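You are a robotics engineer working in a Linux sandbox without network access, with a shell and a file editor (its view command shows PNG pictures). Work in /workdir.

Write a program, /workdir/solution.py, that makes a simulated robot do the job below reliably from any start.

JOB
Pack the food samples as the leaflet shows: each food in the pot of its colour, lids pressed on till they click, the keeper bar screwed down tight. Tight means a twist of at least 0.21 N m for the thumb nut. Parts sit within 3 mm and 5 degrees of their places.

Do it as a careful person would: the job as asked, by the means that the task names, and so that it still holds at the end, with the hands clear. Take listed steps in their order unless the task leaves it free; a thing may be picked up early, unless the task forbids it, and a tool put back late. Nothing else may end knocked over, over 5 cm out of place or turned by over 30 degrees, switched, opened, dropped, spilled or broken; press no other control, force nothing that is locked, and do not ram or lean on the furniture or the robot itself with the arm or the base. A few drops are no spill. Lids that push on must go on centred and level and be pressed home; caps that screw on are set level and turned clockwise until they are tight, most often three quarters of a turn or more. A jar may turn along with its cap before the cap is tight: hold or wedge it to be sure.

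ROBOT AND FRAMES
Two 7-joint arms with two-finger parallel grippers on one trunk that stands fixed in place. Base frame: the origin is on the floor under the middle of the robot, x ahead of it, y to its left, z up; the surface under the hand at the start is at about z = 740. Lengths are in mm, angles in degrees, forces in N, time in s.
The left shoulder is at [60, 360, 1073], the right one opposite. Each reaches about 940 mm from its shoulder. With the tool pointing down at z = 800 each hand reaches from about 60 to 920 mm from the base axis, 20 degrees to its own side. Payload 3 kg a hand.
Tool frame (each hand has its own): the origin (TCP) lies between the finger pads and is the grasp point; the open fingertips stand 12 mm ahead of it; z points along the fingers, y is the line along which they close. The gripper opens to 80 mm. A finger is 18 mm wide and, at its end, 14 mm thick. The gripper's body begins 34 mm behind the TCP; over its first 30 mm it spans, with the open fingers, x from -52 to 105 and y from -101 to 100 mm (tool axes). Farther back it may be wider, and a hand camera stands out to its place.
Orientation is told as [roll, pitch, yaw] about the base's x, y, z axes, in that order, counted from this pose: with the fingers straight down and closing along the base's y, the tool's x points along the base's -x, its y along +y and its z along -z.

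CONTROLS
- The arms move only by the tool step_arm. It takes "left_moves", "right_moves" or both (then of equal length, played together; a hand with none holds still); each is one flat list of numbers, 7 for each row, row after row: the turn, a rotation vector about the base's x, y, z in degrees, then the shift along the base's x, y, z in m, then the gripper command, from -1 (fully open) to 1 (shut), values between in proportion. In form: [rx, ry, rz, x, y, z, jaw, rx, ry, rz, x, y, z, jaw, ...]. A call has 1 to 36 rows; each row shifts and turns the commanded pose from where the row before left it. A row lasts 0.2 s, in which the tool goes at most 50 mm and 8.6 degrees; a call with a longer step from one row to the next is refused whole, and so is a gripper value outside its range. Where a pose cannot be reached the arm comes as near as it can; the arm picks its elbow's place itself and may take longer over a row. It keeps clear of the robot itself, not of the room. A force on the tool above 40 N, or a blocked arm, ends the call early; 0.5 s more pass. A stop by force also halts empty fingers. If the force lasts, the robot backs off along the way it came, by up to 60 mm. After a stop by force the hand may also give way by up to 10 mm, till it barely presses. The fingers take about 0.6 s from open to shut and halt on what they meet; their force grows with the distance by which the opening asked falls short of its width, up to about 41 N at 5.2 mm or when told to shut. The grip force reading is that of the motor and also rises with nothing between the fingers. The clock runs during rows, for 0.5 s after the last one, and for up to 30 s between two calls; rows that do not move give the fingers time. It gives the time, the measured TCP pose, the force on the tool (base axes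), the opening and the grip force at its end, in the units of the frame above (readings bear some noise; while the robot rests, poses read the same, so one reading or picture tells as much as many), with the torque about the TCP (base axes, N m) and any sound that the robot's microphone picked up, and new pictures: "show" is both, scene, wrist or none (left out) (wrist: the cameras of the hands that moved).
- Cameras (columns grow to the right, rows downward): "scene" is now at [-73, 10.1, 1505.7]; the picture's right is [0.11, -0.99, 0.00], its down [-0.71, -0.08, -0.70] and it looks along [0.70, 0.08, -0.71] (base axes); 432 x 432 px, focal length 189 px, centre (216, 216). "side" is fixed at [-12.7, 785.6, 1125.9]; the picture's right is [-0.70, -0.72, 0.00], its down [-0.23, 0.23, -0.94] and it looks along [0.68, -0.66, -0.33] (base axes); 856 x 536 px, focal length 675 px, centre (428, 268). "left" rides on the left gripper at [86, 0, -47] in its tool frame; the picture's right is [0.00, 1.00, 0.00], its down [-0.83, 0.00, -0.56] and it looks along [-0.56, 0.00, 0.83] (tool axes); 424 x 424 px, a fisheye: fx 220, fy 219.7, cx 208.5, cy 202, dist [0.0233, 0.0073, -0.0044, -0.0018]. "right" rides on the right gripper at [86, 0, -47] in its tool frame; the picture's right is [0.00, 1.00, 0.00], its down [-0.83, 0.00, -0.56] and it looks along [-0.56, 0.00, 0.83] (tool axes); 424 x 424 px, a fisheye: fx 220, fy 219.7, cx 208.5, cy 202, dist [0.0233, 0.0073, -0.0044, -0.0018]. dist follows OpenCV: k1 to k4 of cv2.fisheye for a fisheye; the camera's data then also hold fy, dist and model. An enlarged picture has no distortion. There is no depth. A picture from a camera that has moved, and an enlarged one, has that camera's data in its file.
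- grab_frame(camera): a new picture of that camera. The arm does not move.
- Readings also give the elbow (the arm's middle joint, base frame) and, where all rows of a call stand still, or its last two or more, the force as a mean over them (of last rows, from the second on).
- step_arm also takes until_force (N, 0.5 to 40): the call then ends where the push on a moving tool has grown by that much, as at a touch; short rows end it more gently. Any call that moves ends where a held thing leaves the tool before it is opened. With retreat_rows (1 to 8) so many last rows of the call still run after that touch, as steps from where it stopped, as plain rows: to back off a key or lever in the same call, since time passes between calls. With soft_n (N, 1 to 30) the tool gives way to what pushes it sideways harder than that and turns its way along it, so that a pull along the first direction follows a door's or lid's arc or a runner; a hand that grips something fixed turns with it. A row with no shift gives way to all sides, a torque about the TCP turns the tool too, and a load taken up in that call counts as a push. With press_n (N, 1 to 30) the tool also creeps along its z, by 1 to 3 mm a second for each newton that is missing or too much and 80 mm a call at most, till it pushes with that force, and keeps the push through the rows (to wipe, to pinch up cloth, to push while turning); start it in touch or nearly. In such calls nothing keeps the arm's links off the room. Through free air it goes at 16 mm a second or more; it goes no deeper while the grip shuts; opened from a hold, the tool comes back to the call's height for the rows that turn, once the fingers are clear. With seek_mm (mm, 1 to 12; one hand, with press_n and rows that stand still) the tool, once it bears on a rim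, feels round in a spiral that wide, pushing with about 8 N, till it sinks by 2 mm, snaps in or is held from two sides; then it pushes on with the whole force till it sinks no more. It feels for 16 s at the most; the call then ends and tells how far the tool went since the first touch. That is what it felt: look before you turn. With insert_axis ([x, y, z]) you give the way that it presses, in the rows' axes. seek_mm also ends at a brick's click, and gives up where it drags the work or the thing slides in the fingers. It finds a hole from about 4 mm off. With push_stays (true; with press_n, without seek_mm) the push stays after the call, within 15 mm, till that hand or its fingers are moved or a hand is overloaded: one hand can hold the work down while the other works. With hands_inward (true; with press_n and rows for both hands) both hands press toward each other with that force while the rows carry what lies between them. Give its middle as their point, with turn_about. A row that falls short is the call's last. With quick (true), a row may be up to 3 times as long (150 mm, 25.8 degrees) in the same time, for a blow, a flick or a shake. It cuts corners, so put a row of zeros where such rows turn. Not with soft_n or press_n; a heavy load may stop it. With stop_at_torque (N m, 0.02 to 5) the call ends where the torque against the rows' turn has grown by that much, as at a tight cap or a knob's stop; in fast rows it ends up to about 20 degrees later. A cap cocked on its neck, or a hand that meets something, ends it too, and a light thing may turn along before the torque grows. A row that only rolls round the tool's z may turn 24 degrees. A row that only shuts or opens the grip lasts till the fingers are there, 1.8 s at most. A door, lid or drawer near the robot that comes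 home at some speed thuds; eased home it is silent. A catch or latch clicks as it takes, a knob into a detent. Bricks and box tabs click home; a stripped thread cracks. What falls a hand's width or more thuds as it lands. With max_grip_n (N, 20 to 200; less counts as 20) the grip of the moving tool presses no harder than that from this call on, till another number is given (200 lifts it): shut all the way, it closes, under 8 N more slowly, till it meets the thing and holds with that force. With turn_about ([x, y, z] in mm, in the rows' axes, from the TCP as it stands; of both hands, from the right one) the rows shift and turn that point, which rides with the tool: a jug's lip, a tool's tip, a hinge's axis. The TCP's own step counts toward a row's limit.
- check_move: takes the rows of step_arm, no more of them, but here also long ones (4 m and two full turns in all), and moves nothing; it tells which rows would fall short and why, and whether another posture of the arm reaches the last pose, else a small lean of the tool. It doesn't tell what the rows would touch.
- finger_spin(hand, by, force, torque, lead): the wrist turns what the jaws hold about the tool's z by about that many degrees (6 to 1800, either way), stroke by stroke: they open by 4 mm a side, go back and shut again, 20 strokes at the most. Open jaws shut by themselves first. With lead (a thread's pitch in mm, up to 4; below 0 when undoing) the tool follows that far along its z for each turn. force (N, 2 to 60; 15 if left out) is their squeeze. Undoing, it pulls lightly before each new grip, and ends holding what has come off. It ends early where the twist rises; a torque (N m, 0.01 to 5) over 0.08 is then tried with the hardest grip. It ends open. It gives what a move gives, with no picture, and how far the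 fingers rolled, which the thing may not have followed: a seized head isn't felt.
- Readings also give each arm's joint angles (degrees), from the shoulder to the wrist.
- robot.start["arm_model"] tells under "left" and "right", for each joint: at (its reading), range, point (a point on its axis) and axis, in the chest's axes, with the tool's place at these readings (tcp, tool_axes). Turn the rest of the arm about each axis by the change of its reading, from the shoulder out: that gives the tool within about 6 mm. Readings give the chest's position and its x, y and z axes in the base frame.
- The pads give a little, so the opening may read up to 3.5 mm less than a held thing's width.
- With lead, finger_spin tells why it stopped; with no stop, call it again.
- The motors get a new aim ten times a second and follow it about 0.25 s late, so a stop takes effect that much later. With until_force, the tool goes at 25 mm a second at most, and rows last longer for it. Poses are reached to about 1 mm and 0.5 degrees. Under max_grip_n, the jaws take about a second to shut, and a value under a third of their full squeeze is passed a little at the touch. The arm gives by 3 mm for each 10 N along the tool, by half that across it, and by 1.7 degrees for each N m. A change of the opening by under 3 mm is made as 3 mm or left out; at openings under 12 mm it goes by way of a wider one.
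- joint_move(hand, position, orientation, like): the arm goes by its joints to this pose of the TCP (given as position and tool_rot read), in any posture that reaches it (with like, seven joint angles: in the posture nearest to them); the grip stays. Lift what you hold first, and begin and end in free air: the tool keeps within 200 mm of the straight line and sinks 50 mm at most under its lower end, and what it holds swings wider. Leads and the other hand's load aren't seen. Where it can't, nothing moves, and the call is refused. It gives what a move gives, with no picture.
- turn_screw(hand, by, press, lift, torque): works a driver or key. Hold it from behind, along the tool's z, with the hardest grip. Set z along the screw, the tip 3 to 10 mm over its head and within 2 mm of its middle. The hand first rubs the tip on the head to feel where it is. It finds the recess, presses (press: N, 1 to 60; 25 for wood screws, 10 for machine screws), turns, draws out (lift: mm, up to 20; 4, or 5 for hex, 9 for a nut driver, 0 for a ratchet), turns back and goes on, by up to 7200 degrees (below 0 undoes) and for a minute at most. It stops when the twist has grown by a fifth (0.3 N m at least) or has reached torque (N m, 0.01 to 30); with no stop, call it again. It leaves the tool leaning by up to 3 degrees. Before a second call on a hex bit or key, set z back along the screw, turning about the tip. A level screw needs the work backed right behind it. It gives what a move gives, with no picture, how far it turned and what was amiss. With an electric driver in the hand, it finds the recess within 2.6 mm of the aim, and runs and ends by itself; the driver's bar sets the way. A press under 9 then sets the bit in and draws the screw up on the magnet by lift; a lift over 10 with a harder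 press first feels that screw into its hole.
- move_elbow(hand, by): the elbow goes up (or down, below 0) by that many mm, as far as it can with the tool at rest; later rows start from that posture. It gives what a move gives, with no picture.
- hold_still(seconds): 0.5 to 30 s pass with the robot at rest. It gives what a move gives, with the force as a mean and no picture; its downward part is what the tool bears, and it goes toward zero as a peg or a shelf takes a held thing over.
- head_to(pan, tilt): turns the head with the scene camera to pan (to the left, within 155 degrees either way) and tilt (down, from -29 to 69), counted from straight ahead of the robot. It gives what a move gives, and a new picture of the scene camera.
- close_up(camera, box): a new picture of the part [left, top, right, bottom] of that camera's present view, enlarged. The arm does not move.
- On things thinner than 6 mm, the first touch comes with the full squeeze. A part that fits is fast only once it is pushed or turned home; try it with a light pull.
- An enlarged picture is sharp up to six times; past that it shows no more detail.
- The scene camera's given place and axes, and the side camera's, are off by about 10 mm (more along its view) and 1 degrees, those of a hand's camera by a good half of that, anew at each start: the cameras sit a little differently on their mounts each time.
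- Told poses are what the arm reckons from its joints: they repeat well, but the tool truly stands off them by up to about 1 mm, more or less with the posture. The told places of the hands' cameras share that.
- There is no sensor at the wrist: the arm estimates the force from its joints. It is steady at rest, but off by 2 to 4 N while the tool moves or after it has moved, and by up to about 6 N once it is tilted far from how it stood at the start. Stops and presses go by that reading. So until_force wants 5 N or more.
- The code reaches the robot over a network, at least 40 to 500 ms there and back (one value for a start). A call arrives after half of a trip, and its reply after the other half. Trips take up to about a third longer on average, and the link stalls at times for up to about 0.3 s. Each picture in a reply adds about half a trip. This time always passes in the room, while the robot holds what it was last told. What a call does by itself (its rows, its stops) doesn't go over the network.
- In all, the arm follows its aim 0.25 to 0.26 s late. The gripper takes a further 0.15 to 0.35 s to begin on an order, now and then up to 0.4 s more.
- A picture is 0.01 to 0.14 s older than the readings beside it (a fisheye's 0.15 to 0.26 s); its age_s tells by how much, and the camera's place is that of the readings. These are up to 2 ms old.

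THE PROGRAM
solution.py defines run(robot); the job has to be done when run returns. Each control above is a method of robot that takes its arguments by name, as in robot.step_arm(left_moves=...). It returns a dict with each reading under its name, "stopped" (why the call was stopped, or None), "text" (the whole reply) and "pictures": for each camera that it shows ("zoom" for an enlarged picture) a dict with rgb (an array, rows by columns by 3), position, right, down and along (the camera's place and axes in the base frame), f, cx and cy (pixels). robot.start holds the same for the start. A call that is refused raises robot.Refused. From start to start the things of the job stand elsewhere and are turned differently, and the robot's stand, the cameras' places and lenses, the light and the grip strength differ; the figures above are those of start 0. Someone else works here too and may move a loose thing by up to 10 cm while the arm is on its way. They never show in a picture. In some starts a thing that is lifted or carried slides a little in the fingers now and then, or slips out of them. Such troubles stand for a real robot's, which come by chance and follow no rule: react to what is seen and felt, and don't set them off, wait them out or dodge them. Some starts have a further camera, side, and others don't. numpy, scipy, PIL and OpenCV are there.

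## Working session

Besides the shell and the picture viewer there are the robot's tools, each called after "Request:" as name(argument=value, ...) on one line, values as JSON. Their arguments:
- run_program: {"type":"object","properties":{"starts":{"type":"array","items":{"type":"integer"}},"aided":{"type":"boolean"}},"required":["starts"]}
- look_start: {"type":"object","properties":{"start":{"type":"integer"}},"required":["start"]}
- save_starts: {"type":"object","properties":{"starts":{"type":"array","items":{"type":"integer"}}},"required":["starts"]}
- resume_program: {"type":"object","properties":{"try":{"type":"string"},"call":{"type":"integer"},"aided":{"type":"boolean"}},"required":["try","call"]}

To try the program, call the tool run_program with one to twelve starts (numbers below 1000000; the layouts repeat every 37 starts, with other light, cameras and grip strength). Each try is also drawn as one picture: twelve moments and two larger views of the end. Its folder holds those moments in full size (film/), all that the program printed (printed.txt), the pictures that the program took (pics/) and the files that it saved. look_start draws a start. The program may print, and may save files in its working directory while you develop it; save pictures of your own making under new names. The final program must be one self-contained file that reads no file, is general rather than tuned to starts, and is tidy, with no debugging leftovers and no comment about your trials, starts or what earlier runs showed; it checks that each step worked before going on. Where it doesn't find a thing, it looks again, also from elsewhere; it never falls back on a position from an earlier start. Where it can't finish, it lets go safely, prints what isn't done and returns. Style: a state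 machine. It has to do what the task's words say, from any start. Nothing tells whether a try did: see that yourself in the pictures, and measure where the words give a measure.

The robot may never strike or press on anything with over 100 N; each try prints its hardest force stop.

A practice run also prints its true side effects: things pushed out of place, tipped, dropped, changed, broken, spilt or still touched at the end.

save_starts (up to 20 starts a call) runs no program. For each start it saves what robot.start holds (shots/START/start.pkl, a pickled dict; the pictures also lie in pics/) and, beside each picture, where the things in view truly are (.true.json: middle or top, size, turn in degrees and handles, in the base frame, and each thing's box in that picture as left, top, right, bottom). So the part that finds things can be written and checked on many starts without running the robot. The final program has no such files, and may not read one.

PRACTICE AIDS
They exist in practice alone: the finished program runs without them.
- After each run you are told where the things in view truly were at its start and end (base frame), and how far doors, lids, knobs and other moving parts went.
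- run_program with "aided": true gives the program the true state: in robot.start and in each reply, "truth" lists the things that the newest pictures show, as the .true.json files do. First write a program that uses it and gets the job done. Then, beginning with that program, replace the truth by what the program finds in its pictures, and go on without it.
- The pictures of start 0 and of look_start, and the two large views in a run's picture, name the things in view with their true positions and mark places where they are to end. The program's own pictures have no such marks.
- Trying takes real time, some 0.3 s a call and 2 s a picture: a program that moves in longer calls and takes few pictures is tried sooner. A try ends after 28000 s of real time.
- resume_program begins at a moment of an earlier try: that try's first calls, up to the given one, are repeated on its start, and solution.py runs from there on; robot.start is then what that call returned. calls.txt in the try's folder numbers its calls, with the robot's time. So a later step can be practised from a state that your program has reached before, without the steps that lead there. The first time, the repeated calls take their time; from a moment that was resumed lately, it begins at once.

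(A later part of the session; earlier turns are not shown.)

Request:
run_program(starts=[168,169,170,171,173,174,176,177,178,179,180,181])

```text
start 168: the program ran to its end; ended at 1269 s after 619 calls; force stops 0; side effects: none; picture: runs/059_start168/film.png
truly, at the start (base frame, mm): sample carrier middle [637.0, 175.0, 782.0], turned -99.0 degrees; white sample pot middle [601.0, 461.0, 762.0], turned -78.0 degrees; rice ball middle [429.0, -192.0, 756.0], turned -80.0 degrees; brown sample pot middle [644.0, 585.0, 762.0], turned 67.0 degrees; chicken bite middle [504.0, -125.0, 755.0], turned -66.0 degrees; orange sample pot middle [840.0, 444.0, 762.0], turned -127.0 degrees; carrot round middle [439.0, -48.0, 755.0], turned -94.0 degrees; yellow sample pot middle [868.0, 604.0, 762.0], turned 44.0 degrees; small corn round middle [434.0, -120.0, 754.0], turned -87.0 degrees; green sample pot middle [437.0, 686.0, 762.0], turned -90.0 degrees; chayote cube middle [509.0, -53.0, 755.0], turned -73.0 degrees; red sample pot middle [437.0, 469.0, 762.0], turned 173.0 degrees; watermelon cube middle [499.0, -197.0, 755.0], turned -59.0 degrees; keeper bar middle [611.0, -97.0, 757.0], turned -94.0 degrees; pot lid middle [452.0, 211.0, 747.0], turned 73.0 degrees; pot lid middle [694.0, 382.0, 747.0], turned -73.0 degrees
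truly, at the end (base frame, mm): sample carrier middle [636.0, 174.0, 782.0], turned -99.0 degrees; white sample pot middle [694.0, 248.0, 770.0], turned -72.0 degrees; rice ball middle [689.0, 252.0, 763.0], turned -92.0 degrees; brown sample pot middle [682.0, 166.0, 770.0], turned 67.0 degrees; chicken bite middle [684.0, 166.0, 763.0], turned -106.0 degrees; orange sample pot middle [668.0, 86.0, 770.0], turned -127.0 degrees; carrot round middle [668.0, 86.0, 762.0], turned -88.0 degrees; yellow sample pot middle [605.0, 263.0, 769.0], turned -10.0 degrees; small corn round middle [604.0, 264.0, 762.0], turned -82.0 degrees; green sample pot middle [590.0, 182.0, 769.0], turned -94.0 degrees; chayote cube middle [588.0, 184.0, 762.0], turned -100.0 degrees; red sample pot middle [578.0, 101.0, 769.0], turned 149.0 degrees; watermelon cube middle [578.0, 101.0, 762.0], turned -10.0 degrees; keeper bar middle [636.0, 175.0, 801.0], turned -100.0 degrees; pot lid middle [667.0, 86.0, 790.0], turned 57.0 degrees; pot lid middle [682.0, 166.0, 790.0], turned -72.0 degrees

start 169: the program ran to its end; ended at 1434 s after 657 calls; force stops 0; side effects: none; picture: runs/059_start169/film.png
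truly, at the start (base frame, mm): sample carrier middle [695.0, 40.0, 782.0], turned -90.0 degrees; white sample pot middle [833.0, 38.0, 762.0], turned 96.0 degrees; rice ball middle [572.0, -361.0, 756.0], turned -80.0 degrees; brown sample pot middle [713.0, 308.0, 762.0], turned 8.0 degrees; chicken bite middle [647.0, -293.0, 755.0], turned -66.0 degrees; orange sample pot middle [705.0, 558.0, 762.0], turned -43.0 degrees; carrot round middle [582.0, -217.0, 755.0], turned -94.0 degrees; yellow sample pot middle [831.0, 213.0, 762.0], turned 174.0 degrees; small corn round middle [577.0, -288.0, 754.0], turned -87.0 degrees; green sample pot middle [787.0, 477.0, 762.0], turned -168.0 degrees; chayote cube middle [651.0, -221.0, 755.0], turned -73.0 degrees; red sample pot middle [508.0, 320.0, 762.0], turned -115.0 degrees; watermelon cube middle [642.0, -365.0, 755.0], turned -59.0 degrees; keeper bar middle [803.0, -249.0, 757.0], turned -109.0 degrees; pot lid middle [651.0, 415.0, 747.0], turned -147.0 degrees; pot lid middle [849.0, 366.0, 747.0], turned -178.0 degrees
truly, at the end (base frame, mm): sample carrier middle [697.0, 40.0, 782.0], turned -90.0 degrees; white sample pot middle [744.0, 121.0, 770.0], turned 144.0 degrees; rice ball middle [738.0, 120.0, 764.0], turned -80.0 degrees; brown sample pot middle [743.0, 40.0, 770.0], turned 0.0 degrees; chicken bite middle [741.0, 40.0, 763.0], turned -94.0 degrees; orange sample pot middle [742.0, -43.0, 769.0], turned -43.0 degrees; carrot round middle [742.0, -44.0, 762.0], turned -88.0 degrees; yellow sample pot middle [652.0, 123.0, 770.0], turned 173.0 degrees; small corn round middle [651.0, 122.0, 762.0], turned -81.0 degrees; green sample pot middle [650.0, 40.0, 769.0], turned 33.0 degrees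; chayote cube middle [648.0, 39.0, 762.0], turned -90.0 degrees; red sample pot middle [651.0, -41.0, 769.0], turned -114.0 degrees; watermelon cube middle [650.0, -40.0, 762.0], turned -88.0 degrees; keeper bar middle [697.0, 40.0, 801.0], turned -91.0 degrees; pot lid middle [650.0, 40.0, 789.0], turned -169.0 degrees; pot lid middle [651.0, -41.0, 789.0], turned -178.0 degrees
grasp: the brown pot is not where it was

start 170: the program ran to its end; ended at 1485 s after 775 calls; force stops 0; side effects: none; picture: runs/059_start170/film.png
truly, at the start (base frame, mm): sample carrier middle [565.0, 90.0, 782.0], turned -90.0 degrees; white sample pot middle [588.0, 556.0, 762.0], turned 1.0 degrees; rice ball middle [456.0, -324.0, 756.0], turned -75.0 degrees; brown sample pot middle [490.0, 349.0, 762.0], turned -77.0 degrees; chicken bite middle [525.0, -250.0, 755.0], turned -61.0 degrees; orange sample pot middle [804.0, 400.0, 762.0], turned -79.0 degrees; carrot round middle [454.0, -179.0, 755.0], turned -89.0 degrees; yellow sample pot middle [870.0, 517.0, 762.0], turned -11.0 degrees; small corn round middle [455.0, -251.0, 754.0], turned -82.0 degrees; green sample pot middle [606.0, 291.0, 762.0], turned -165.0 degrees; chayote cube middle [524.0, -178.0, 755.0], turned -68.0 degrees; red sample pot middle [643.0, 480.0, 762.0], turned 171.0 degrees; watermelon cube middle [526.0, -322.0, 755.0], turned -54.0 degrees; keeper bar middle [697.0, -237.0, 757.0], turned -74.0 degrees; pot lid middle [496.0, 424.0, 747.0], turned 2.0 degrees; pot lid middle [379.0, 358.0, 747.0], turned -108.0 degrees
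truly, at the end (base frame, mm): sample carrier middle [564.0, 89.0, 782.0], turned -90.0 degrees; white sample pot middle [610.0, 170.0, 770.0], turned 18.0 degrees; rice ball middle [606.0, 169.0, 763.0], turned -67.0 degrees; brown sample pot middle [611.0, 88.0, 770.0], turned -82.0 degrees; chicken bite middle [607.0, 88.0, 763.0], turned -90.0 degrees; orange sample pot middle [609.0, 6.0, 769.0], turned -78.0 degrees; carrot round middle [611.0, 4.0, 762.0], turned -81.0 degrees; yellow sample pot middle [519.0, 171.0, 770.0], turned -45.0 degrees; small corn round middle [519.0, 172.0, 762.0], turned -77.0 degrees; green sample pot middle [519.0, 89.0, 769.0], turned 34.0 degrees; chayote cube middle [516.0, 88.0, 762.0], turned -91.0 degrees; red sample pot middle [519.0, 8.0, 769.0], turned 155.0 degrees; watermelon cube middle [519.0, 9.0, 762.0], turned -90.0 degrees; keeper bar middle [565.0, 88.0, 801.0], turned 89.0 degrees; pot lid middle [519.0, 89.0, 789.0], turned 11.0 degrees; pot lid middle [519.0, 8.0, 789.0], turned -113.0 degrees
seat: the white pot does not come to rest in its place
carry: the right hand has lost what it held
seat: something is in the way of the keeper bar
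grasp: the keeper bar is not where it was
grasp: the keeper bar is not where it was
grasp: the keeper bar is not where it was
grasp: the keeper bar is not where it was

start 171: the program ran to its end; ended at 1228 s after 634 calls; force stops 0; side effects: none; picture: runs/059_start171/film.png
truly, at the start (base frame, mm): sample carrier middle [694.0, 76.0, 782.0], turned -91.0 degrees; white sample pot middle [858.0, 456.0, 762.0], turned 36.0 degrees; rice ball middle [546.0, -304.0, 756.0], turned -72.0 degrees; brown sample pot middle [511.0, 353.0, 762.0], turned -134.0 degrees; chicken bite middle [610.0, -227.0, 755.0], turned -58.0 degrees; orange sample pot middle [928.0, 344.0, 762.0], turned 12.0 degrees; carrot round middle [535.0, -160.0, 755.0], turned -86.0 degrees; yellow sample pot middle [882.0, 243.0, 762.0], turned 2.0 degrees; small corn round middle [541.0, -232.0, 754.0], turned -79.0 degrees; green sample pot middle [769.0, 473.0, 762.0], turned 82.0 degrees; chayote cube middle [605.0, -155.0, 755.0], turned -65.0 degrees; red sample pot middle [812.0, 362.0, 762.0], turned -68.0 degrees; watermelon cube middle [616.0, -299.0, 755.0], turned -51.0 degrees; keeper bar middle [741.0, -178.0, 757.0], turned -88.0 degrees; pot lid middle [605.0, 560.0, 747.0], turned 31.0 degrees; pot lid middle [483.0, 249.0, 747.0], turned -13.0 degrees
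truly, at the end (base frame, mm): sample carrier middle [694.0, 75.0, 782.0], turned -91.0 degrees; white sample pot middle [742.0, 155.0, 769.0], turned 64.0 degrees; rice ball middle [738.0, 158.0, 763.0], turned -64.0 degrees; brown sample pot middle [740.0, 73.0, 769.0], turned -139.0 degrees; chicken bite middle [736.0, 74.0, 762.0], turned -85.0 degrees; orange sample pot middle [738.0, -8.0, 769.0], turned 42.0 degrees; carrot round middle [741.0, -5.0, 762.0], turned -103.0 degrees; yellow sample pot middle [651.0, 157.0, 770.0], turned -5.0 degrees; small corn round middle [652.0, 157.0, 762.0], turned -76.0 degrees; green sample pot middle [649.0, 76.0, 770.0], turned -80.0 degrees; chayote cube middle [648.0, 76.0, 762.0], turned -2.0 degrees; red sample pot middle [647.0, -6.0, 770.0], turned -69.0 degrees; watermelon cube middle [645.0, -9.0, 763.0], turned -92.0 degrees; keeper bar middle [695.0, 74.0, 801.0], turned -92.0 degrees; pot lid middle [651.0, 157.0, 790.0], turned 14.0 degrees; pot lid middle [742.0, 155.0, 789.0], turned 31.0 degrees

start 173: the program ran to its end; ended at 1607 s after 786 calls; force stops 0; side effects: none; picture: runs/059_start173/film.png
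truly, at the start (base frame, mm): sample carrier middle [606.0, -5.0, 782.0], turned 174.0 degrees; white sample pot middle [895.0, 475.0, 762.0], turned 95.0 degrees; rice ball middle [577.0, -349.0, 756.0], turned -73.0 degrees; brown sample pot middle [653.0, 531.0, 762.0], turned -17.0 degrees; chicken bite middle [643.0, -274.0, 755.0], turned -59.0 degrees; orange sample pot middle [723.0, 334.0, 762.0], turned -100.0 degrees; carrot round middle [570.0, -205.0, 755.0], turned -87.0 degrees; yellow sample pot middle [763.0, 502.0, 762.0], turned 126.0 degrees; small corn round middle [573.0, -277.0, 754.0], turned -80.0 degrees; green sample pot middle [815.0, 178.0, 762.0], turned -89.0 degrees; chayote cube middle [640.0, -202.0, 755.0], turned -66.0 degrees; red sample pot middle [594.0, 408.0, 762.0], turned 46.0 degrees; watermelon cube middle [647.0, -345.0, 755.0], turned -52.0 degrees; keeper bar middle [810.0, -281.0, 757.0], turned -83.0 degrees; pot lid middle [513.0, 213.0, 747.0], turned -124.0 degrees; pot lid middle [754.0, 415.0, 747.0], turned -3.0 degrees
truly, at the end (base frame, mm): sample carrier middle [607.0, -6.0, 782.0], turned 173.0 degrees; white sample pot middle [685.0, -61.0, 769.0], turned 72.0 degrees; rice ball middle [682.0, -58.0, 763.0], turned -71.0 degrees; brown sample pot middle [603.0, -53.0, 769.0], turned -79.0 degrees; chicken bite middle [602.0, -55.0, 762.0], turned -10.0 degrees; orange sample pot middle [522.0, -41.0, 769.0], turned -102.0 degrees; carrot round middle [523.0, -41.0, 762.0], turned -90.0 degrees; yellow sample pot middle [694.0, 29.0, 769.0], turned 95.0 degrees; small corn round middle [693.0, 28.0, 761.0], turned -75.0 degrees; green sample pot middle [614.0, 39.0, 769.0], turned -9.0 degrees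; chayote cube middle [612.0, 36.0, 762.0], turned -97.0 degrees; red sample pot middle [532.0, 48.0, 769.0], turned 33.0 degrees; watermelon cube middle [533.0, 47.0, 762.0], turned -7.0 degrees; keeper bar middle [608.0, -6.0, 801.0], turned -7.0 degrees; pot lid middle [603.0, -53.0, 789.0], turned -121.0 degrees; pot lid middle [694.0, 28.0, 789.0], turned 57.0 degrees
grasp: the lid is not where it was
carry: the left hand has lost what it held

start 174: the program ran to its end; ended at 1552 s after 701 calls; force stops 0; side effects: none; picture: runs/059_start174/film.png
truly, at the start (base frame, mm): sample carrier middle [666.0, 164.0, 782.0], turned 88.0 degrees; white sample pot middle [821.0, 293.0, 762.0], turned 72.0 degrees; rice ball middle [574.0, -198.0, 756.0], turned -70.0 degrees; brown sample pot middle [806.0, 382.0, 762.0], turned 80.0 degrees; chicken bite middle [636.0, -119.0, 755.0], turned -56.0 degrees; orange sample pot middle [900.0, 606.0, 762.0], turned 137.0 degrees; carrot round middle [560.0, -54.0, 755.0], turned -84.0 degrees; yellow sample pot middle [804.0, 538.0, 762.0], turned 106.0 degrees; small corn round middle [567.0, -126.0, 754.0], turned -77.0 degrees; green sample pot middle [631.0, 654.0, 762.0], turned 169.0 degrees; chayote cube middle [629.0, -48.0, 755.0], turned -63.0 degrees; red sample pot middle [808.0, 166.0, 762.0], turned -86.0 degrees; watermelon cube middle [643.0, -191.0, 755.0], turned -49.0 degrees; keeper bar middle [790.0, -119.0, 757.0], turned -109.0 degrees; pot lid middle [536.0, 603.0, 747.0], turned -86.0 degrees; pot lid middle [574.0, 515.0, 747.0], turned 137.0 degrees
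truly, at the end (base frame, mm): sample carrier middle [666.0, 162.0, 782.0], turned 88.0 degrees; white sample pot middle [616.0, 81.0, 770.0], turned 100.0 degrees; rice ball middle [611.0, 81.0, 764.0], turned -65.0 degrees; brown sample pot middle [619.0, 163.0, 770.0], turned 76.0 degrees; chicken bite middle [615.0, 159.0, 763.0], turned -97.0 degrees; orange sample pot middle [624.0, 245.0, 769.0], turned 159.0 degrees; carrot round middle [624.0, 245.0, 762.0], turned -75.0 degrees; yellow sample pot middle [707.0, 77.0, 770.0], turned 118.0 degrees; small corn round middle [706.0, 76.0, 761.0], turned -79.0 degrees; green sample pot middle [710.0, 161.0, 769.0], turned 144.0 degrees; chayote cube middle [711.0, 161.0, 762.0], turned -6.0 degrees; red sample pot middle [715.0, 241.0, 769.0], turned -88.0 degrees; watermelon cube middle [714.0, 241.0, 762.0], turned -1.0 degrees; keeper bar middle [666.0, 161.0, 801.0], turned -92.0 degrees; pot lid middle [707.0, 77.0, 790.0], turned -133.0 degrees; pot lid middle [710.0, 161.0, 789.0], turned 139.0 degrees
grasp: the yellow pot is not where it was
grasp: the left hand has lost what it held

start 176: the program ran to its end; ended at 1543 s after 712 calls; force stops 0; side effects: none; picture: runs/059_start176/film.png
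truly, at the start (base frame, mm): sample carrier middle [645.0, 83.0, 782.0], turned -10.0 degrees; white sample pot middle [732.0, 370.0, 762.0], turned -97.0 degrees; rice ball middle [492.0, -280.0, 756.0], turned -85.0 degrees; brown sample pot middle [466.0, 419.0, 762.0], turned 144.0 degrees; chicken bite middle [572.0, -219.0, 755.0], turned -71.0 degrees; orange sample pot middle [771.0, 494.0, 762.0], turned -175.0 degrees; carrot round middle [514.0, -137.0, 755.0], turned -99.0 degrees; yellow sample pot middle [888.0, 307.0, 762.0], turned -139.0 degrees; small corn round middle [503.0, -208.0, 754.0], turned -92.0 degrees; green sample pot middle [601.0, 476.0, 762.0], turned -135.0 degrees; chayote cube middle [583.0, -147.0, 755.0], turned -78.0 degrees; red sample pot middle [653.0, 362.0, 762.0], turned 22.0 degrees; watermelon cube middle [562.0, -290.0, 755.0], turned -64.0 degrees; keeper bar middle [734.0, -177.0, 757.0], turned -78.0 degrees; pot lid middle [559.0, 361.0, 747.0], turned -144.0 degrees; pot lid middle [474.0, 300.0, 747.0], turned -88.0 degrees
truly, at the end (base frame, mm): sample carrier middle [645.0, 85.0, 782.0], turned -11.0 degrees; white sample pot middle [572.0, 145.0, 769.0], turned -110.0 degrees; rice ball middle [572.0, 148.0, 763.0], turned -106.0 degrees; brown sample pot middle [654.0, 130.0, 769.0], turned -171.0 degrees; chicken bite middle [652.0, 128.0, 762.0], turned -13.0 degrees; orange sample pot middle [734.0, 114.0, 769.0], turned -170.0 degrees; carrot round middle [736.0, 115.0, 762.0], turned -80.0 degrees; yellow sample pot middle [555.0, 56.0, 770.0], turned -157.0 degrees; small corn round middle [556.0, 56.0, 762.0], turned -70.0 degrees; green sample pot middle [637.0, 41.0, 769.0], turned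 157.0 degrees; chayote cube middle [637.0, 42.0, 762.0], turned -103.0 degrees; red sample pot middle [717.0, 25.0, 770.0], turned 16.0 degrees; watermelon cube middle [716.0, 26.0, 763.0], turned -101.0 degrees; keeper bar middle [645.0, 85.0, 801.0], turned -11.0 degrees; pot lid middle [637.0, 41.0, 790.0], turned 176.0 degrees; pot lid middle [717.0, 26.0, 790.0], turned -84.0 degrees
grasp: the left hand has lost what it held
grasp: the left hand has lost what it held

start 177: the program ran to its end; ended at 1277 s after 647 calls; force stops 0; side effects: none; picture: runs/059_start177/film.png
truly, at the start (base frame, mm): sample carrier middle [667.0, 135.0, 782.0], turned -90.0 degrees; white sample pot middle [865.0, 464.0, 762.0], turned -180.0 degrees; rice ball middle [495.0, -254.0, 756.0], turned -76.0 degrees; brown sample pot middle [564.0, 337.0, 762.0], turned 55.0 degrees; chicken bite middle [564.0, -181.0, 755.0], turned -62.0 degrees; orange sample pot middle [733.0, 627.0, 762.0], turned 99.0 degrees; carrot round middle [494.0, -109.0, 755.0], turned -90.0 degrees; yellow sample pot middle [518.0, 438.0, 762.0], turned 13.0 degrees; small corn round middle [495.0, -181.0, 754.0], turned -83.0 degrees; green sample pot middle [631.0, 570.0, 762.0], turned -137.0 degrees; chayote cube middle [564.0, -109.0, 755.0], turned -69.0 degrees; red sample pot middle [677.0, 398.0, 762.0], turned -68.0 degrees; watermelon cube middle [565.0, -253.0, 755.0], turned -55.0 degrees; keeper bar middle [671.0, -149.0, 757.0], turned -97.0 degrees; pot lid middle [539.0, 580.0, 747.0], turned 133.0 degrees; pot lid middle [418.0, 431.0, 747.0], turned -85.0 degrees
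truly, at the end (base frame, mm): sample carrier middle [667.0, 134.0, 782.0], turned -90.0 degrees; white sample pot middle [714.0, 215.0, 770.0], turned 155.0 degrees; rice ball middle [708.0, 215.0, 763.0], turned -87.0 degrees; brown sample pot middle [714.0, 133.0, 770.0], turned 50.0 degrees; chicken bite middle [718.0, 133.0, 763.0], turned -90.0 degrees; orange sample pot middle [712.0, 51.0, 770.0], turned 94.0 degrees; carrot round middle [710.0, 54.0, 762.0], turned -86.0 degrees; yellow sample pot middle [623.0, 216.0, 769.0], turned 11.0 degrees; small corn round middle [622.0, 216.0, 761.0], turned -78.0 degrees; green sample pot middle [621.0, 135.0, 769.0], turned -153.0 degrees; chayote cube middle [619.0, 134.0, 762.0], turned 4.0 degrees; red sample pot middle [622.0, 52.0, 769.0], turned -68.0 degrees; watermelon cube middle [620.0, 52.0, 762.0], turned -90.0 degrees; keeper bar middle [667.0, 134.0, 801.0], turned -91.0 degrees; pot lid middle [622.0, 135.0, 790.0], turned 86.0 degrees; pot lid middle [622.0, 52.0, 789.0], turned -85.0 degrees
grasp: the yellow pot is not where it was

start 178: the program ran to its end; ended at 1279 s after 617 calls; force stops 0; side effects: none; picture: runs/059_start178/film.png
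truly, at the start (base frame, mm): sample carrier middle [557.0, 136.0, 782.0], turned -91.0 degrees; white sample pot middle [496.0, 416.0, 762.0], turned -117.0 degrees; rice ball middle [402.0, -259.0, 756.0], turned -85.0 degrees; brown sample pot middle [576.0, 355.0, 762.0], turned -101.0 degrees; chicken bite middle [482.0, -198.0, 755.0], turned -71.0 degrees; orange sample pot middle [658.0, 625.0, 762.0], turned 135.0 degrees; carrot round middle [424.0, -116.0, 755.0], turned -99.0 degrees; yellow sample pot middle [702.0, 322.0, 762.0], turned -152.0 degrees; small corn round middle [413.0, -187.0, 754.0], turned -92.0 degrees; green sample pot middle [368.0, 510.0, 762.0], turned 14.0 degrees; chayote cube middle [493.0, -127.0, 755.0], turned -78.0 degrees; red sample pot middle [569.0, 579.0, 762.0], turned 17.0 degrees; watermelon cube middle [472.0, -269.0, 755.0], turned -64.0 degrees; keeper bar middle [619.0, -150.0, 757.0], turned -91.0 degrees; pot lid middle [358.0, 327.0, 747.0], turned 101.0 degrees; pot lid middle [396.0, 423.0, 747.0], turned -96.0 degrees
truly, at the end (base frame, mm): sample carrier middle [557.0, 136.0, 782.0], turned -91.0 degrees; white sample pot middle [605.0, 218.0, 770.0], turned -87.0 degrees; rice ball middle [602.0, 215.0, 764.0], turned -59.0 degrees; brown sample pot middle [604.0, 136.0, 770.0], turned -108.0 degrees; chicken bite middle [603.0, 135.0, 763.0], turned -94.0 degrees; orange sample pot middle [600.0, 52.0, 770.0], turned 134.0 degrees; carrot round middle [601.0, 52.0, 762.0], turned -99.0 degrees; yellow sample pot middle [514.0, 219.0, 769.0], turned -144.0 degrees; small corn round middle [513.0, 218.0, 761.0], turned -83.0 degrees; green sample pot middle [512.0, 137.0, 769.0], turned -148.0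 degrees; chayote cube middle [511.0, 137.0, 762.0], turned -2.0 degrees; red sample pot middle [510.0, 55.0, 769.0], turned -12.0 degrees; watermelon cube middle [511.0, 56.0, 762.0], turned -90.0 degrees; keeper bar middle [557.0, 136.0, 801.0], turned -92.0 degrees; pot lid middle [605.0, 218.0, 790.0], turned 95.0 degrees; pot lid middle [512.0, 137.0, 789.0], turned -117.0 degrees

start 179: the program ran to its end; ended at 1415 s after 670 calls; force stops 0; side effects: none; picture: runs/059_start179/film.png
truly, at the start (base frame, mm): sample carrier middle [673.0, 170.0, 782.0], turned -178.0 degrees; white sample pot middle [661.0, 552.0, 762.0], turned 20.0 degrees; rice ball middle [525.0, -179.0, 756.0], turned -77.0 degrees; brown sample pot middle [448.0, 514.0, 762.0], turned 106.0 degrees; chicken bite middle [596.0, -108.0, 755.0], turned -63.0 degrees; orange sample pot middle [848.0, 377.0, 762.0], turned -98.0 degrees; carrot round middle [528.0, -34.0, 755.0], turned -91.0 degrees; yellow sample pot middle [812.0, 481.0, 762.0], turned -136.0 degrees; small corn round middle [526.0, -106.0, 754.0], turned -84.0 degrees; green sample pot middle [578.0, 504.0, 762.0], turned -149.0 degrees; chayote cube middle [598.0, -36.0, 755.0], turned -70.0 degrees; red sample pot middle [574.0, 329.0, 762.0], turned -72.0 degrees; watermelon cube middle [595.0, -180.0, 755.0], turned -56.0 degrees; keeper bar middle [722.0, -91.0, 757.0], turned -99.0 degrees; pot lid middle [468.0, 213.0, 747.0], turned -122.0 degrees; pot lid middle [813.0, 591.0, 747.0], turned -15.0 degrees
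truly, at the end (base frame, mm): sample carrier middle [674.0, 168.0, 782.0], turned -178.0 degrees; white sample pot middle [759.0, 125.0, 770.0], turned 13.0 degrees; rice ball middle [754.0, 127.0, 764.0], turned -95.0 degrees; brown sample pot middle [676.0, 122.0, 769.0], turned 39.0 degrees; chicken bite middle [678.0, 121.0, 762.0], turned -3.0 degrees; orange sample pot middle [593.0, 119.0, 769.0], turned -102.0 degrees; carrot round middle [594.0, 120.0, 762.0], turned -79.0 degrees; yellow sample pot middle [755.0, 219.0, 770.0], turned -147.0 degrees; small corn round middle [754.0, 218.0, 762.0], turned -71.0 degrees; green sample pot middle [673.0, 215.0, 770.0], turned -93.0 degrees; chayote cube middle [672.0, 216.0, 762.0], turned -89.0 degrees; red sample pot middle [591.0, 211.0, 769.0], turned -75.0 degrees; watermelon cube middle [590.0, 210.0, 762.0], turned -87.0 degrees; keeper bar middle [675.0, 168.0, 801.0], turned -178.0 degrees; pot lid middle [676.0, 122.0, 790.0], turned -109.0 degrees; pot lid middle [755.0, 219.0, 790.0], turned -21.0 degrees
approach: the rice is not where it was

start 180: the program ran to its end; ended at 1380 s after 652 calls; force stops 0; side effects: none; picture: runs/059_start180/film.png
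truly, at the start (base frame, mm): sample carrier middle [654.0, 6.0, 782.0], turned -93.0 degrees; white sample pot middle [644.0, 541.0, 762.0], turned 106.0 degrees; rice ball middle [470.0, -357.0, 756.0], turned -78.0 degrees; brown sample pot middle [525.0, 533.0, 762.0], turned 179.0 degrees; chicken bite middle [543.0, -288.0, 755.0], turned -64.0 degrees; orange sample pot middle [715.0, 378.0, 762.0], turned -172.0 degrees; carrot round middle [475.0, -213.0, 755.0], turned -92.0 degrees; yellow sample pot middle [747.0, 479.0, 762.0], turned 3.0 degrees; small corn round middle [473.0, -285.0, 754.0], turned -85.0 degrees; green sample pot middle [662.0, 214.0, 762.0], turned -89.0 degrees; chayote cube middle [545.0, -216.0, 755.0], turned -71.0 degrees; red sample pot middle [718.0, 290.0, 762.0], turned 71.0 degrees; watermelon cube middle [540.0, -359.0, 755.0], turned -57.0 degrees; keeper bar middle [782.0, -273.0, 757.0], turned -71.0 degrees; pot lid middle [467.0, 263.0, 747.0], turned 59.0 degrees; pot lid middle [470.0, 398.0, 747.0], turned 67.0 degrees
truly, at the end (base frame, mm): sample carrier middle [653.0, 5.0, 782.0], turned -93.0 degrees; white sample pot middle [703.0, 85.0, 770.0], turned 117.0 degrees; rice ball middle [697.0, 85.0, 763.0], turned -53.0 degrees; brown sample pot middle [700.0, 4.0, 770.0], turned -176.0 degrees; chicken bite middle [696.0, 7.0, 763.0], turned -96.0 degrees; orange sample pot middle [693.0, -79.0, 770.0], turned -176.0 degrees; carrot round middle [695.0, -78.0, 762.0], turned -90.0 degrees; yellow sample pot middle [613.0, 90.0, 769.0], turned -1.0 degrees; small corn round middle [612.0, 90.0, 761.0], turned -74.0 degrees; green sample pot middle [608.0, 8.0, 769.0], turned 123.0 degrees; chayote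 cube middle [605.0, 8.0, 762.0], turned -4.0 degrees; red sample pot middle [603.0, -74.0, 769.0], turned 68.0 degrees; watermelon cube middle [603.0, -74.0, 762.0], turned -93.0 degrees; keeper bar middle [653.0, 6.0, 801.0], turned -94.0 degrees; pot lid middle [703.0, 85.0, 790.0], turned 64.0 degrees; pot lid middle [608.0, 8.0, 789.0], turned 44.0 degrees

start 181: the program ran to its end; ended at 1232 s after 588 calls; force stops 0; side effects: none; picture: runs/059_start181/film.png
truly, at the start (base frame, mm): sample carrier middle [527.0, 73.0, 782.0], turned -87.0 degrees; white sample pot middle [628.0, 342.0, 762.0], turned -101.0 degrees; rice ball middle [385.0, -294.0, 756.0], turned -74.0 degrees; brown sample pot middle [545.0, 258.0, 762.0], turned -112.0 degrees; chicken bite middle [452.0, -220.0, 755.0], turned -60.0 degrees; orange sample pot middle [772.0, 392.0, 762.0], turned -17.0 degrees; carrot round middle [380.0, -150.0, 755.0], turned -88.0 degrees; yellow sample pot middle [662.0, 268.0, 762.0], turned 12.0 degrees; small corn round middle [382.0, -222.0, 754.0], turned -81.0 degrees; green sample pot middle [492.0, 512.0, 762.0], turned 172.0 degrees; chayote cube middle [450.0, -148.0, 755.0], turned -67.0 degrees; red sample pot middle [530.0, 385.0, 762.0], turned 144.0 degrees; watermelon cube middle [455.0, -291.0, 755.0], turned -53.0 degrees; keeper bar middle [592.0, -209.0, 757.0], turned -68.0 degrees; pot lid middle [578.0, 473.0, 747.0], turned -14.0 degrees; pot lid middle [366.0, 20.0, 747.0], turned 47.0 degrees
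truly, at the end (base frame, mm): sample carrier middle [526.0, 72.0, 782.0], turned -87.0 degrees; white sample pot middle [567.0, 156.0, 770.0], turned -54.0 degrees; rice ball middle [565.0, 155.0, 764.0], turned -91.0 degrees; brown sample pot middle [572.0, 73.0, 770.0], turned -113.0 degrees; chicken bite middle [572.0, 74.0, 763.0], turned -105.0 degrees; orange sample pot middle [576.0, -8.0, 770.0], turned -26.0 degrees; carrot round middle [575.0, -9.0, 762.0], turned -81.0 degrees; yellow sample pot middle [477.0, 151.0, 769.0], turned 15.0 degrees; small corn round middle [477.0, 151.0, 761.0], turned -75.0 degrees; green sample pot middle [480.0, 70.0, 769.0], turned 11.0 degrees; chayote cube middle [479.0, 71.0, 762.0], turned -89.0 degrees; red sample pot middle [485.0, -12.0, 769.0], turned 148.0 degrees; watermelon cube middle [485.0, -10.0, 762.0], turned -88.0 degrees; keeper bar middle [526.0, 72.0, 801.0], turned -88.0 degrees; pot lid middle [477.0, 151.0, 789.0], turned -27.0 degrees; pot lid middle [576.0, -8.0, 790.0], turned 40.0 degrees
```

```bash
cd /workdir && grep -B6 "does not come to rest" runs/059_start170/log.txt | cut -c1-110; sed -n "/CHOOSE ('bar'/,/CHOOSE ('nut'/p" runs/059_start170/log.txt | grep -v -E "move_elbow|CHOOSE|RECOVER" | cut -c1-150 | head -90
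```

```text
   [95] in hand [ 0.31 -0.14 -0.32] 0.17 0.95 0.88 73 48.90
   [95] carrier 4 [0.4  0.08 0.  ] -0.07 0.90 190
[95] SEAT  t=194
   [99] hop [0. 0. 0.] -5.00 [0.44 0.04] [ 0.5 -1.4  0.5]
   [101] << step_arm stopped in row 4 (left hand): the force on the tool changed by as much as was asked; the 
   [101] down 3.60 [-0.2 -0.5  0.3]
   [101] !! seat: the white pot does not come to rest in its place
[477] APPROACH  t=836
   [477] plan keeper bar 0 right 7.86 <[ 697. -238.  768.] y106 l0> <[567.  89. 811.] y90 l0> None
   [480] score 1.00
   [480] sight keeper bar [ 696.62 -237.49  752.  ] [0. 0. 0.] 105.74 True
[480] GRASP  t=844
   [482] support 1.00 91
   [482] sight keeper bar [ 696.56 -237.27  752.  ] [-0.06  0.22  0.  ] 105.77 True
   [485] gripped 53.90 54.00 35.90 [ 0.04 -0.73 -0.1 ]
   [486] held [-0.68  0.68 15.41] [-0.88 -0.2   0.  ] -0.00 0.98 82
[488] CARRY  t=858
   [489] << step_arm stopped in row 1 (right hand): the held thing left the tool; the commanded pose is now the measured one
   [489] !! carry: the right hand has lost what it held
[493] SEARCH  t=864
   [499] lost keeper bar 0:[ 649. -244.  752.] y123 1.07 0:[ 703. -316.  740.] y124 0.37
   [499] make out keeper bar 3 0:[ 650. -246.  752.] y123 0.247 0:[ 650. -246.  752.] y-57 0.239
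[499] APPROACH  t=876
   [499] plan keeper bar 0 right 8.04 <[ 650. -246.  768.] y-57 l0> <[567.  89. 811.] y90 l0> None
   [501] score 0.68
   [501] sight keeper bar [ 650.26 -245.3   752.  ] [-0.02 -0.02  0.  ] 122.62 True
[501] GRASP  t=881
   [503] support 0.59 90
   [503] sight keeper bar [ 649.5  -243.82  752.  ] [-0.77  1.48  0.  ] 122.76 True
   [506] gripped 53.50 54.00 35.90 [ 0.7   0.32 -0.5 ]
   [507] held [ 2.31 -0.03 15.  ] [-0.58  2.21  0.  ] -0.11 0.51 81
[509] CARRY  t=894
   [511] in hand [-0.22  0.23  0.11] 0.03 0.95 0.94 84 53.50
   [511] carrier 4 [-1.39  1.    0.  ] -0.50 0.71 158
[511] SEAT  t=900
   [513] << step_arm stopped in row 2 (right hand): the force on the tool changed by as much as was asked; the commanded pose now lies on the row's li
   [513] !! seat: something is in the way of the keeper bar
[515] CARRY  t=906
   [517] in hand [-0.1   0.46  0.08] 0.07 0.95 0.94 84 53.50
[517] SET_DOWN  t=909
   [519] << step_arm stopped in row 3 (right hand): the force on the tool changed by as much as was asked; the commanded pose now lies on the row's li
   [519] set down 13.39 [ 1.3  1.7 -1.1]
   [520] released [ 1.2  1.6 -0.8] 69.60 
[522] APPROACH  t=919
   [522] plan keeper bar 0 right 21.73 <[ 730. -201.  757.] y123 l12> <[565.  92. 813.] y90 l12> None
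   [524] score 0.56
   [524] sight keeper bar [ 728.03 -197.17  752.  ] [0.22 0.62 0.  ] 123.32 True
[524] GRASP  t=921
   [526] support 0.44 98
   [526] sight keeper bar [ 728.21 -197.07  752.  ] [0.18 0.1  0.  ] 123.80 False
   [526] !! grasp: the keeper bar is not where it was
[529] SEARCH  t=930
   [535] lost keeper bar 0:[ 727. -199.  752.] y119 1.04
   [535] make out keeper bar 3 0:[ 726. -198.  752.] y119 0.228 0:[ 726. -198.  752.] y-61 0.236
[535] APPROACH  t=943
   [535] plan keeper bar 0 right 20.99 <[ 726. -198.  768.] y-61 l0> <[474. 310. 756.] y-16 l0> [474. 310. 740.]
   [537] score 0.50
   [537] sight keeper bar [ 727.58 -197.59  752.  ] [ 0. -0.  0.] 121.77 True
[537] GRASP  t=949
   [539] support 0.41 90
   [539] sight keeper bar [ 726.04 -195.34  752.  ] [-1.54  2.24  0.  ] 120.90 False
   [539] !! grasp: the keeper bar is not where it was
[542] SEARCH  t=958
   [548] lost keeper bar 0:[ 727. -199.  752.] y119 1.04
   [548] make out keeper bar 3 0:[ 726. -197.  752.] y119 0.226 0:[ 726. -197.  752.] y-61 0.230
[548] APPROACH  t=970
   [548] plan keeper bar 0 right 22.80 <[ 726. -199.  769.] y-61 l12> <[565.  92. 813.] y90 l12> None
   [550] score 0.60
   [550] sight keeper bar [ 727.48 -197.02  752.  ] [-0.11  0.25  0.  ] 121.89 True
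[550] GRASP  t=977
   [552] support 0.44 98
   [552] sight keeper bar [ 726.34 -195.87  752.  ] [-1.15  1.15  0.  ] 121.34 False
   [552] !! grasp: the keeper bar is not where it was
[555] SEARCH  t=986
   [561] lost keeper bar 0:[ 732. -201.  740.] y122 1.05
   [561] make out keeper bar 3 0:[ 733. -195.  740.] y120 0.139 0:[ 732. -196.  740.] y-60 0.144
[561] APPROACH  t=998
   [561] plan keeper bar 0 right 22.93 <[ 732. -196.  756.] y120 l0> <[442. 310. 756.] y165 l0> [442. 310. 740.]
   [563] score 0.59
   [563] sight keeper bar [ 728.49 -198.76  752.  ] [ 0.01 -0.    0.  ] 122.42 True
[563] GRASP  t=1008
   [565] support 0.57 91
   [565] sight keeper bar [ 729.22 -200.3   752.  ] [ 0.73 -1.54  0.  ] 122.68 True
   [568] gripped 53.50 54.00 35.70 [-0.32 -0.9   0.4 ]
   [569] held [ 1.02  0.69 15.9 ] [-0.38 -2.09  0.  ] 0.36 0.61 83
[571] CARRY  t=1020
   [573] in hand [ 0.41 -0.13 -0.44] 0.13 0.60 0.52 83 53.50
[573] SET_DOWN  t=1025
   [575] << step_arm stopped in row 7 (right hand): the force on the tool changed by as much as was asked; the commanded pose now lies on the row's li
   [575] set down 3.50 [ 0.5  0.6 -2.4]
   [576] released [ 0.5  1.  -2.8] 69.50 
[578] APPROACH  t=1036
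   [578] plan keeper bar 0 left 6.81 <[442. 310. 756.] y-15 l0> <[565.  90. 811.] y-90 l0> None
   [583] score 0.92
   [583] sight keeper bar [436.74 311.89 740.  ] [-0. -0.  0.] 165.23 True
[583] GRASP  t=1047
   [585] support 0.41 90
```

```bash
cd /workdir; wc -l src/*; cat build.py; ls runs | tail -15
```

```text
   104 src/a_head.py
   215 src/b_arm.py
   140 src/c_view.py
   201 src/d_shapes.py
   518 src/e_bench.py
   315 src/f_plan.py
   638 src/g_job.py
  2131 total
"""build.py [run call [state] [experiment.py]]"""
import sys,glob,pickle,base64
src=''.join(open(f).read() for f in sorted(glob.glob('/workdir/src/*.py')))+open('/workdir/dev_wrap.py').read()
a=sys.argv[1:]
if a:
    run=sorted(glob.glob(f'/workdir/runs/{a[0]}*'),key=len)[0]
    calls,snaps,base=pickle.load(open(run+'/trace.pkl','rb'))
    c=[s for s in snaps if s[0]==int(a[1]) and (len(a)<3 or a[2]=='-' or s[1]==a[2])][0]
    src+=f'\nRESUME=({c[0]},{c[1]!r},{base64.b64encode(c[2])!r})\n'
    if a[0].startswith('034'):
        from tr import *
        src=''.join(open(f).read() for f in sorted(glob.glob('/workdir/src/*.py')))+open('/workdir/dev_wrap.py').read()+f'\nRESUME=({c[0]},{c[1]!r},{base64.b64encode(c[2])!r})\n'
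        src+='_SPOTS=%r\n'%[[float(x) for x in (*s,m)] for s,m in Trace(a[0]).spots()]
    if len(a)>3: src+=open(a[3]).read()
    print(run,c[:2])
open('/workdir/solution.py','w').write(src)
compile(src,'s','exec')
056_start149
057_start149
058_start78
059_start168
059_start169
059_start170
059_start171
059_start173
059_start174
059_start176
059_start177
059_start178
059_start179
059_start180
059_start181
```

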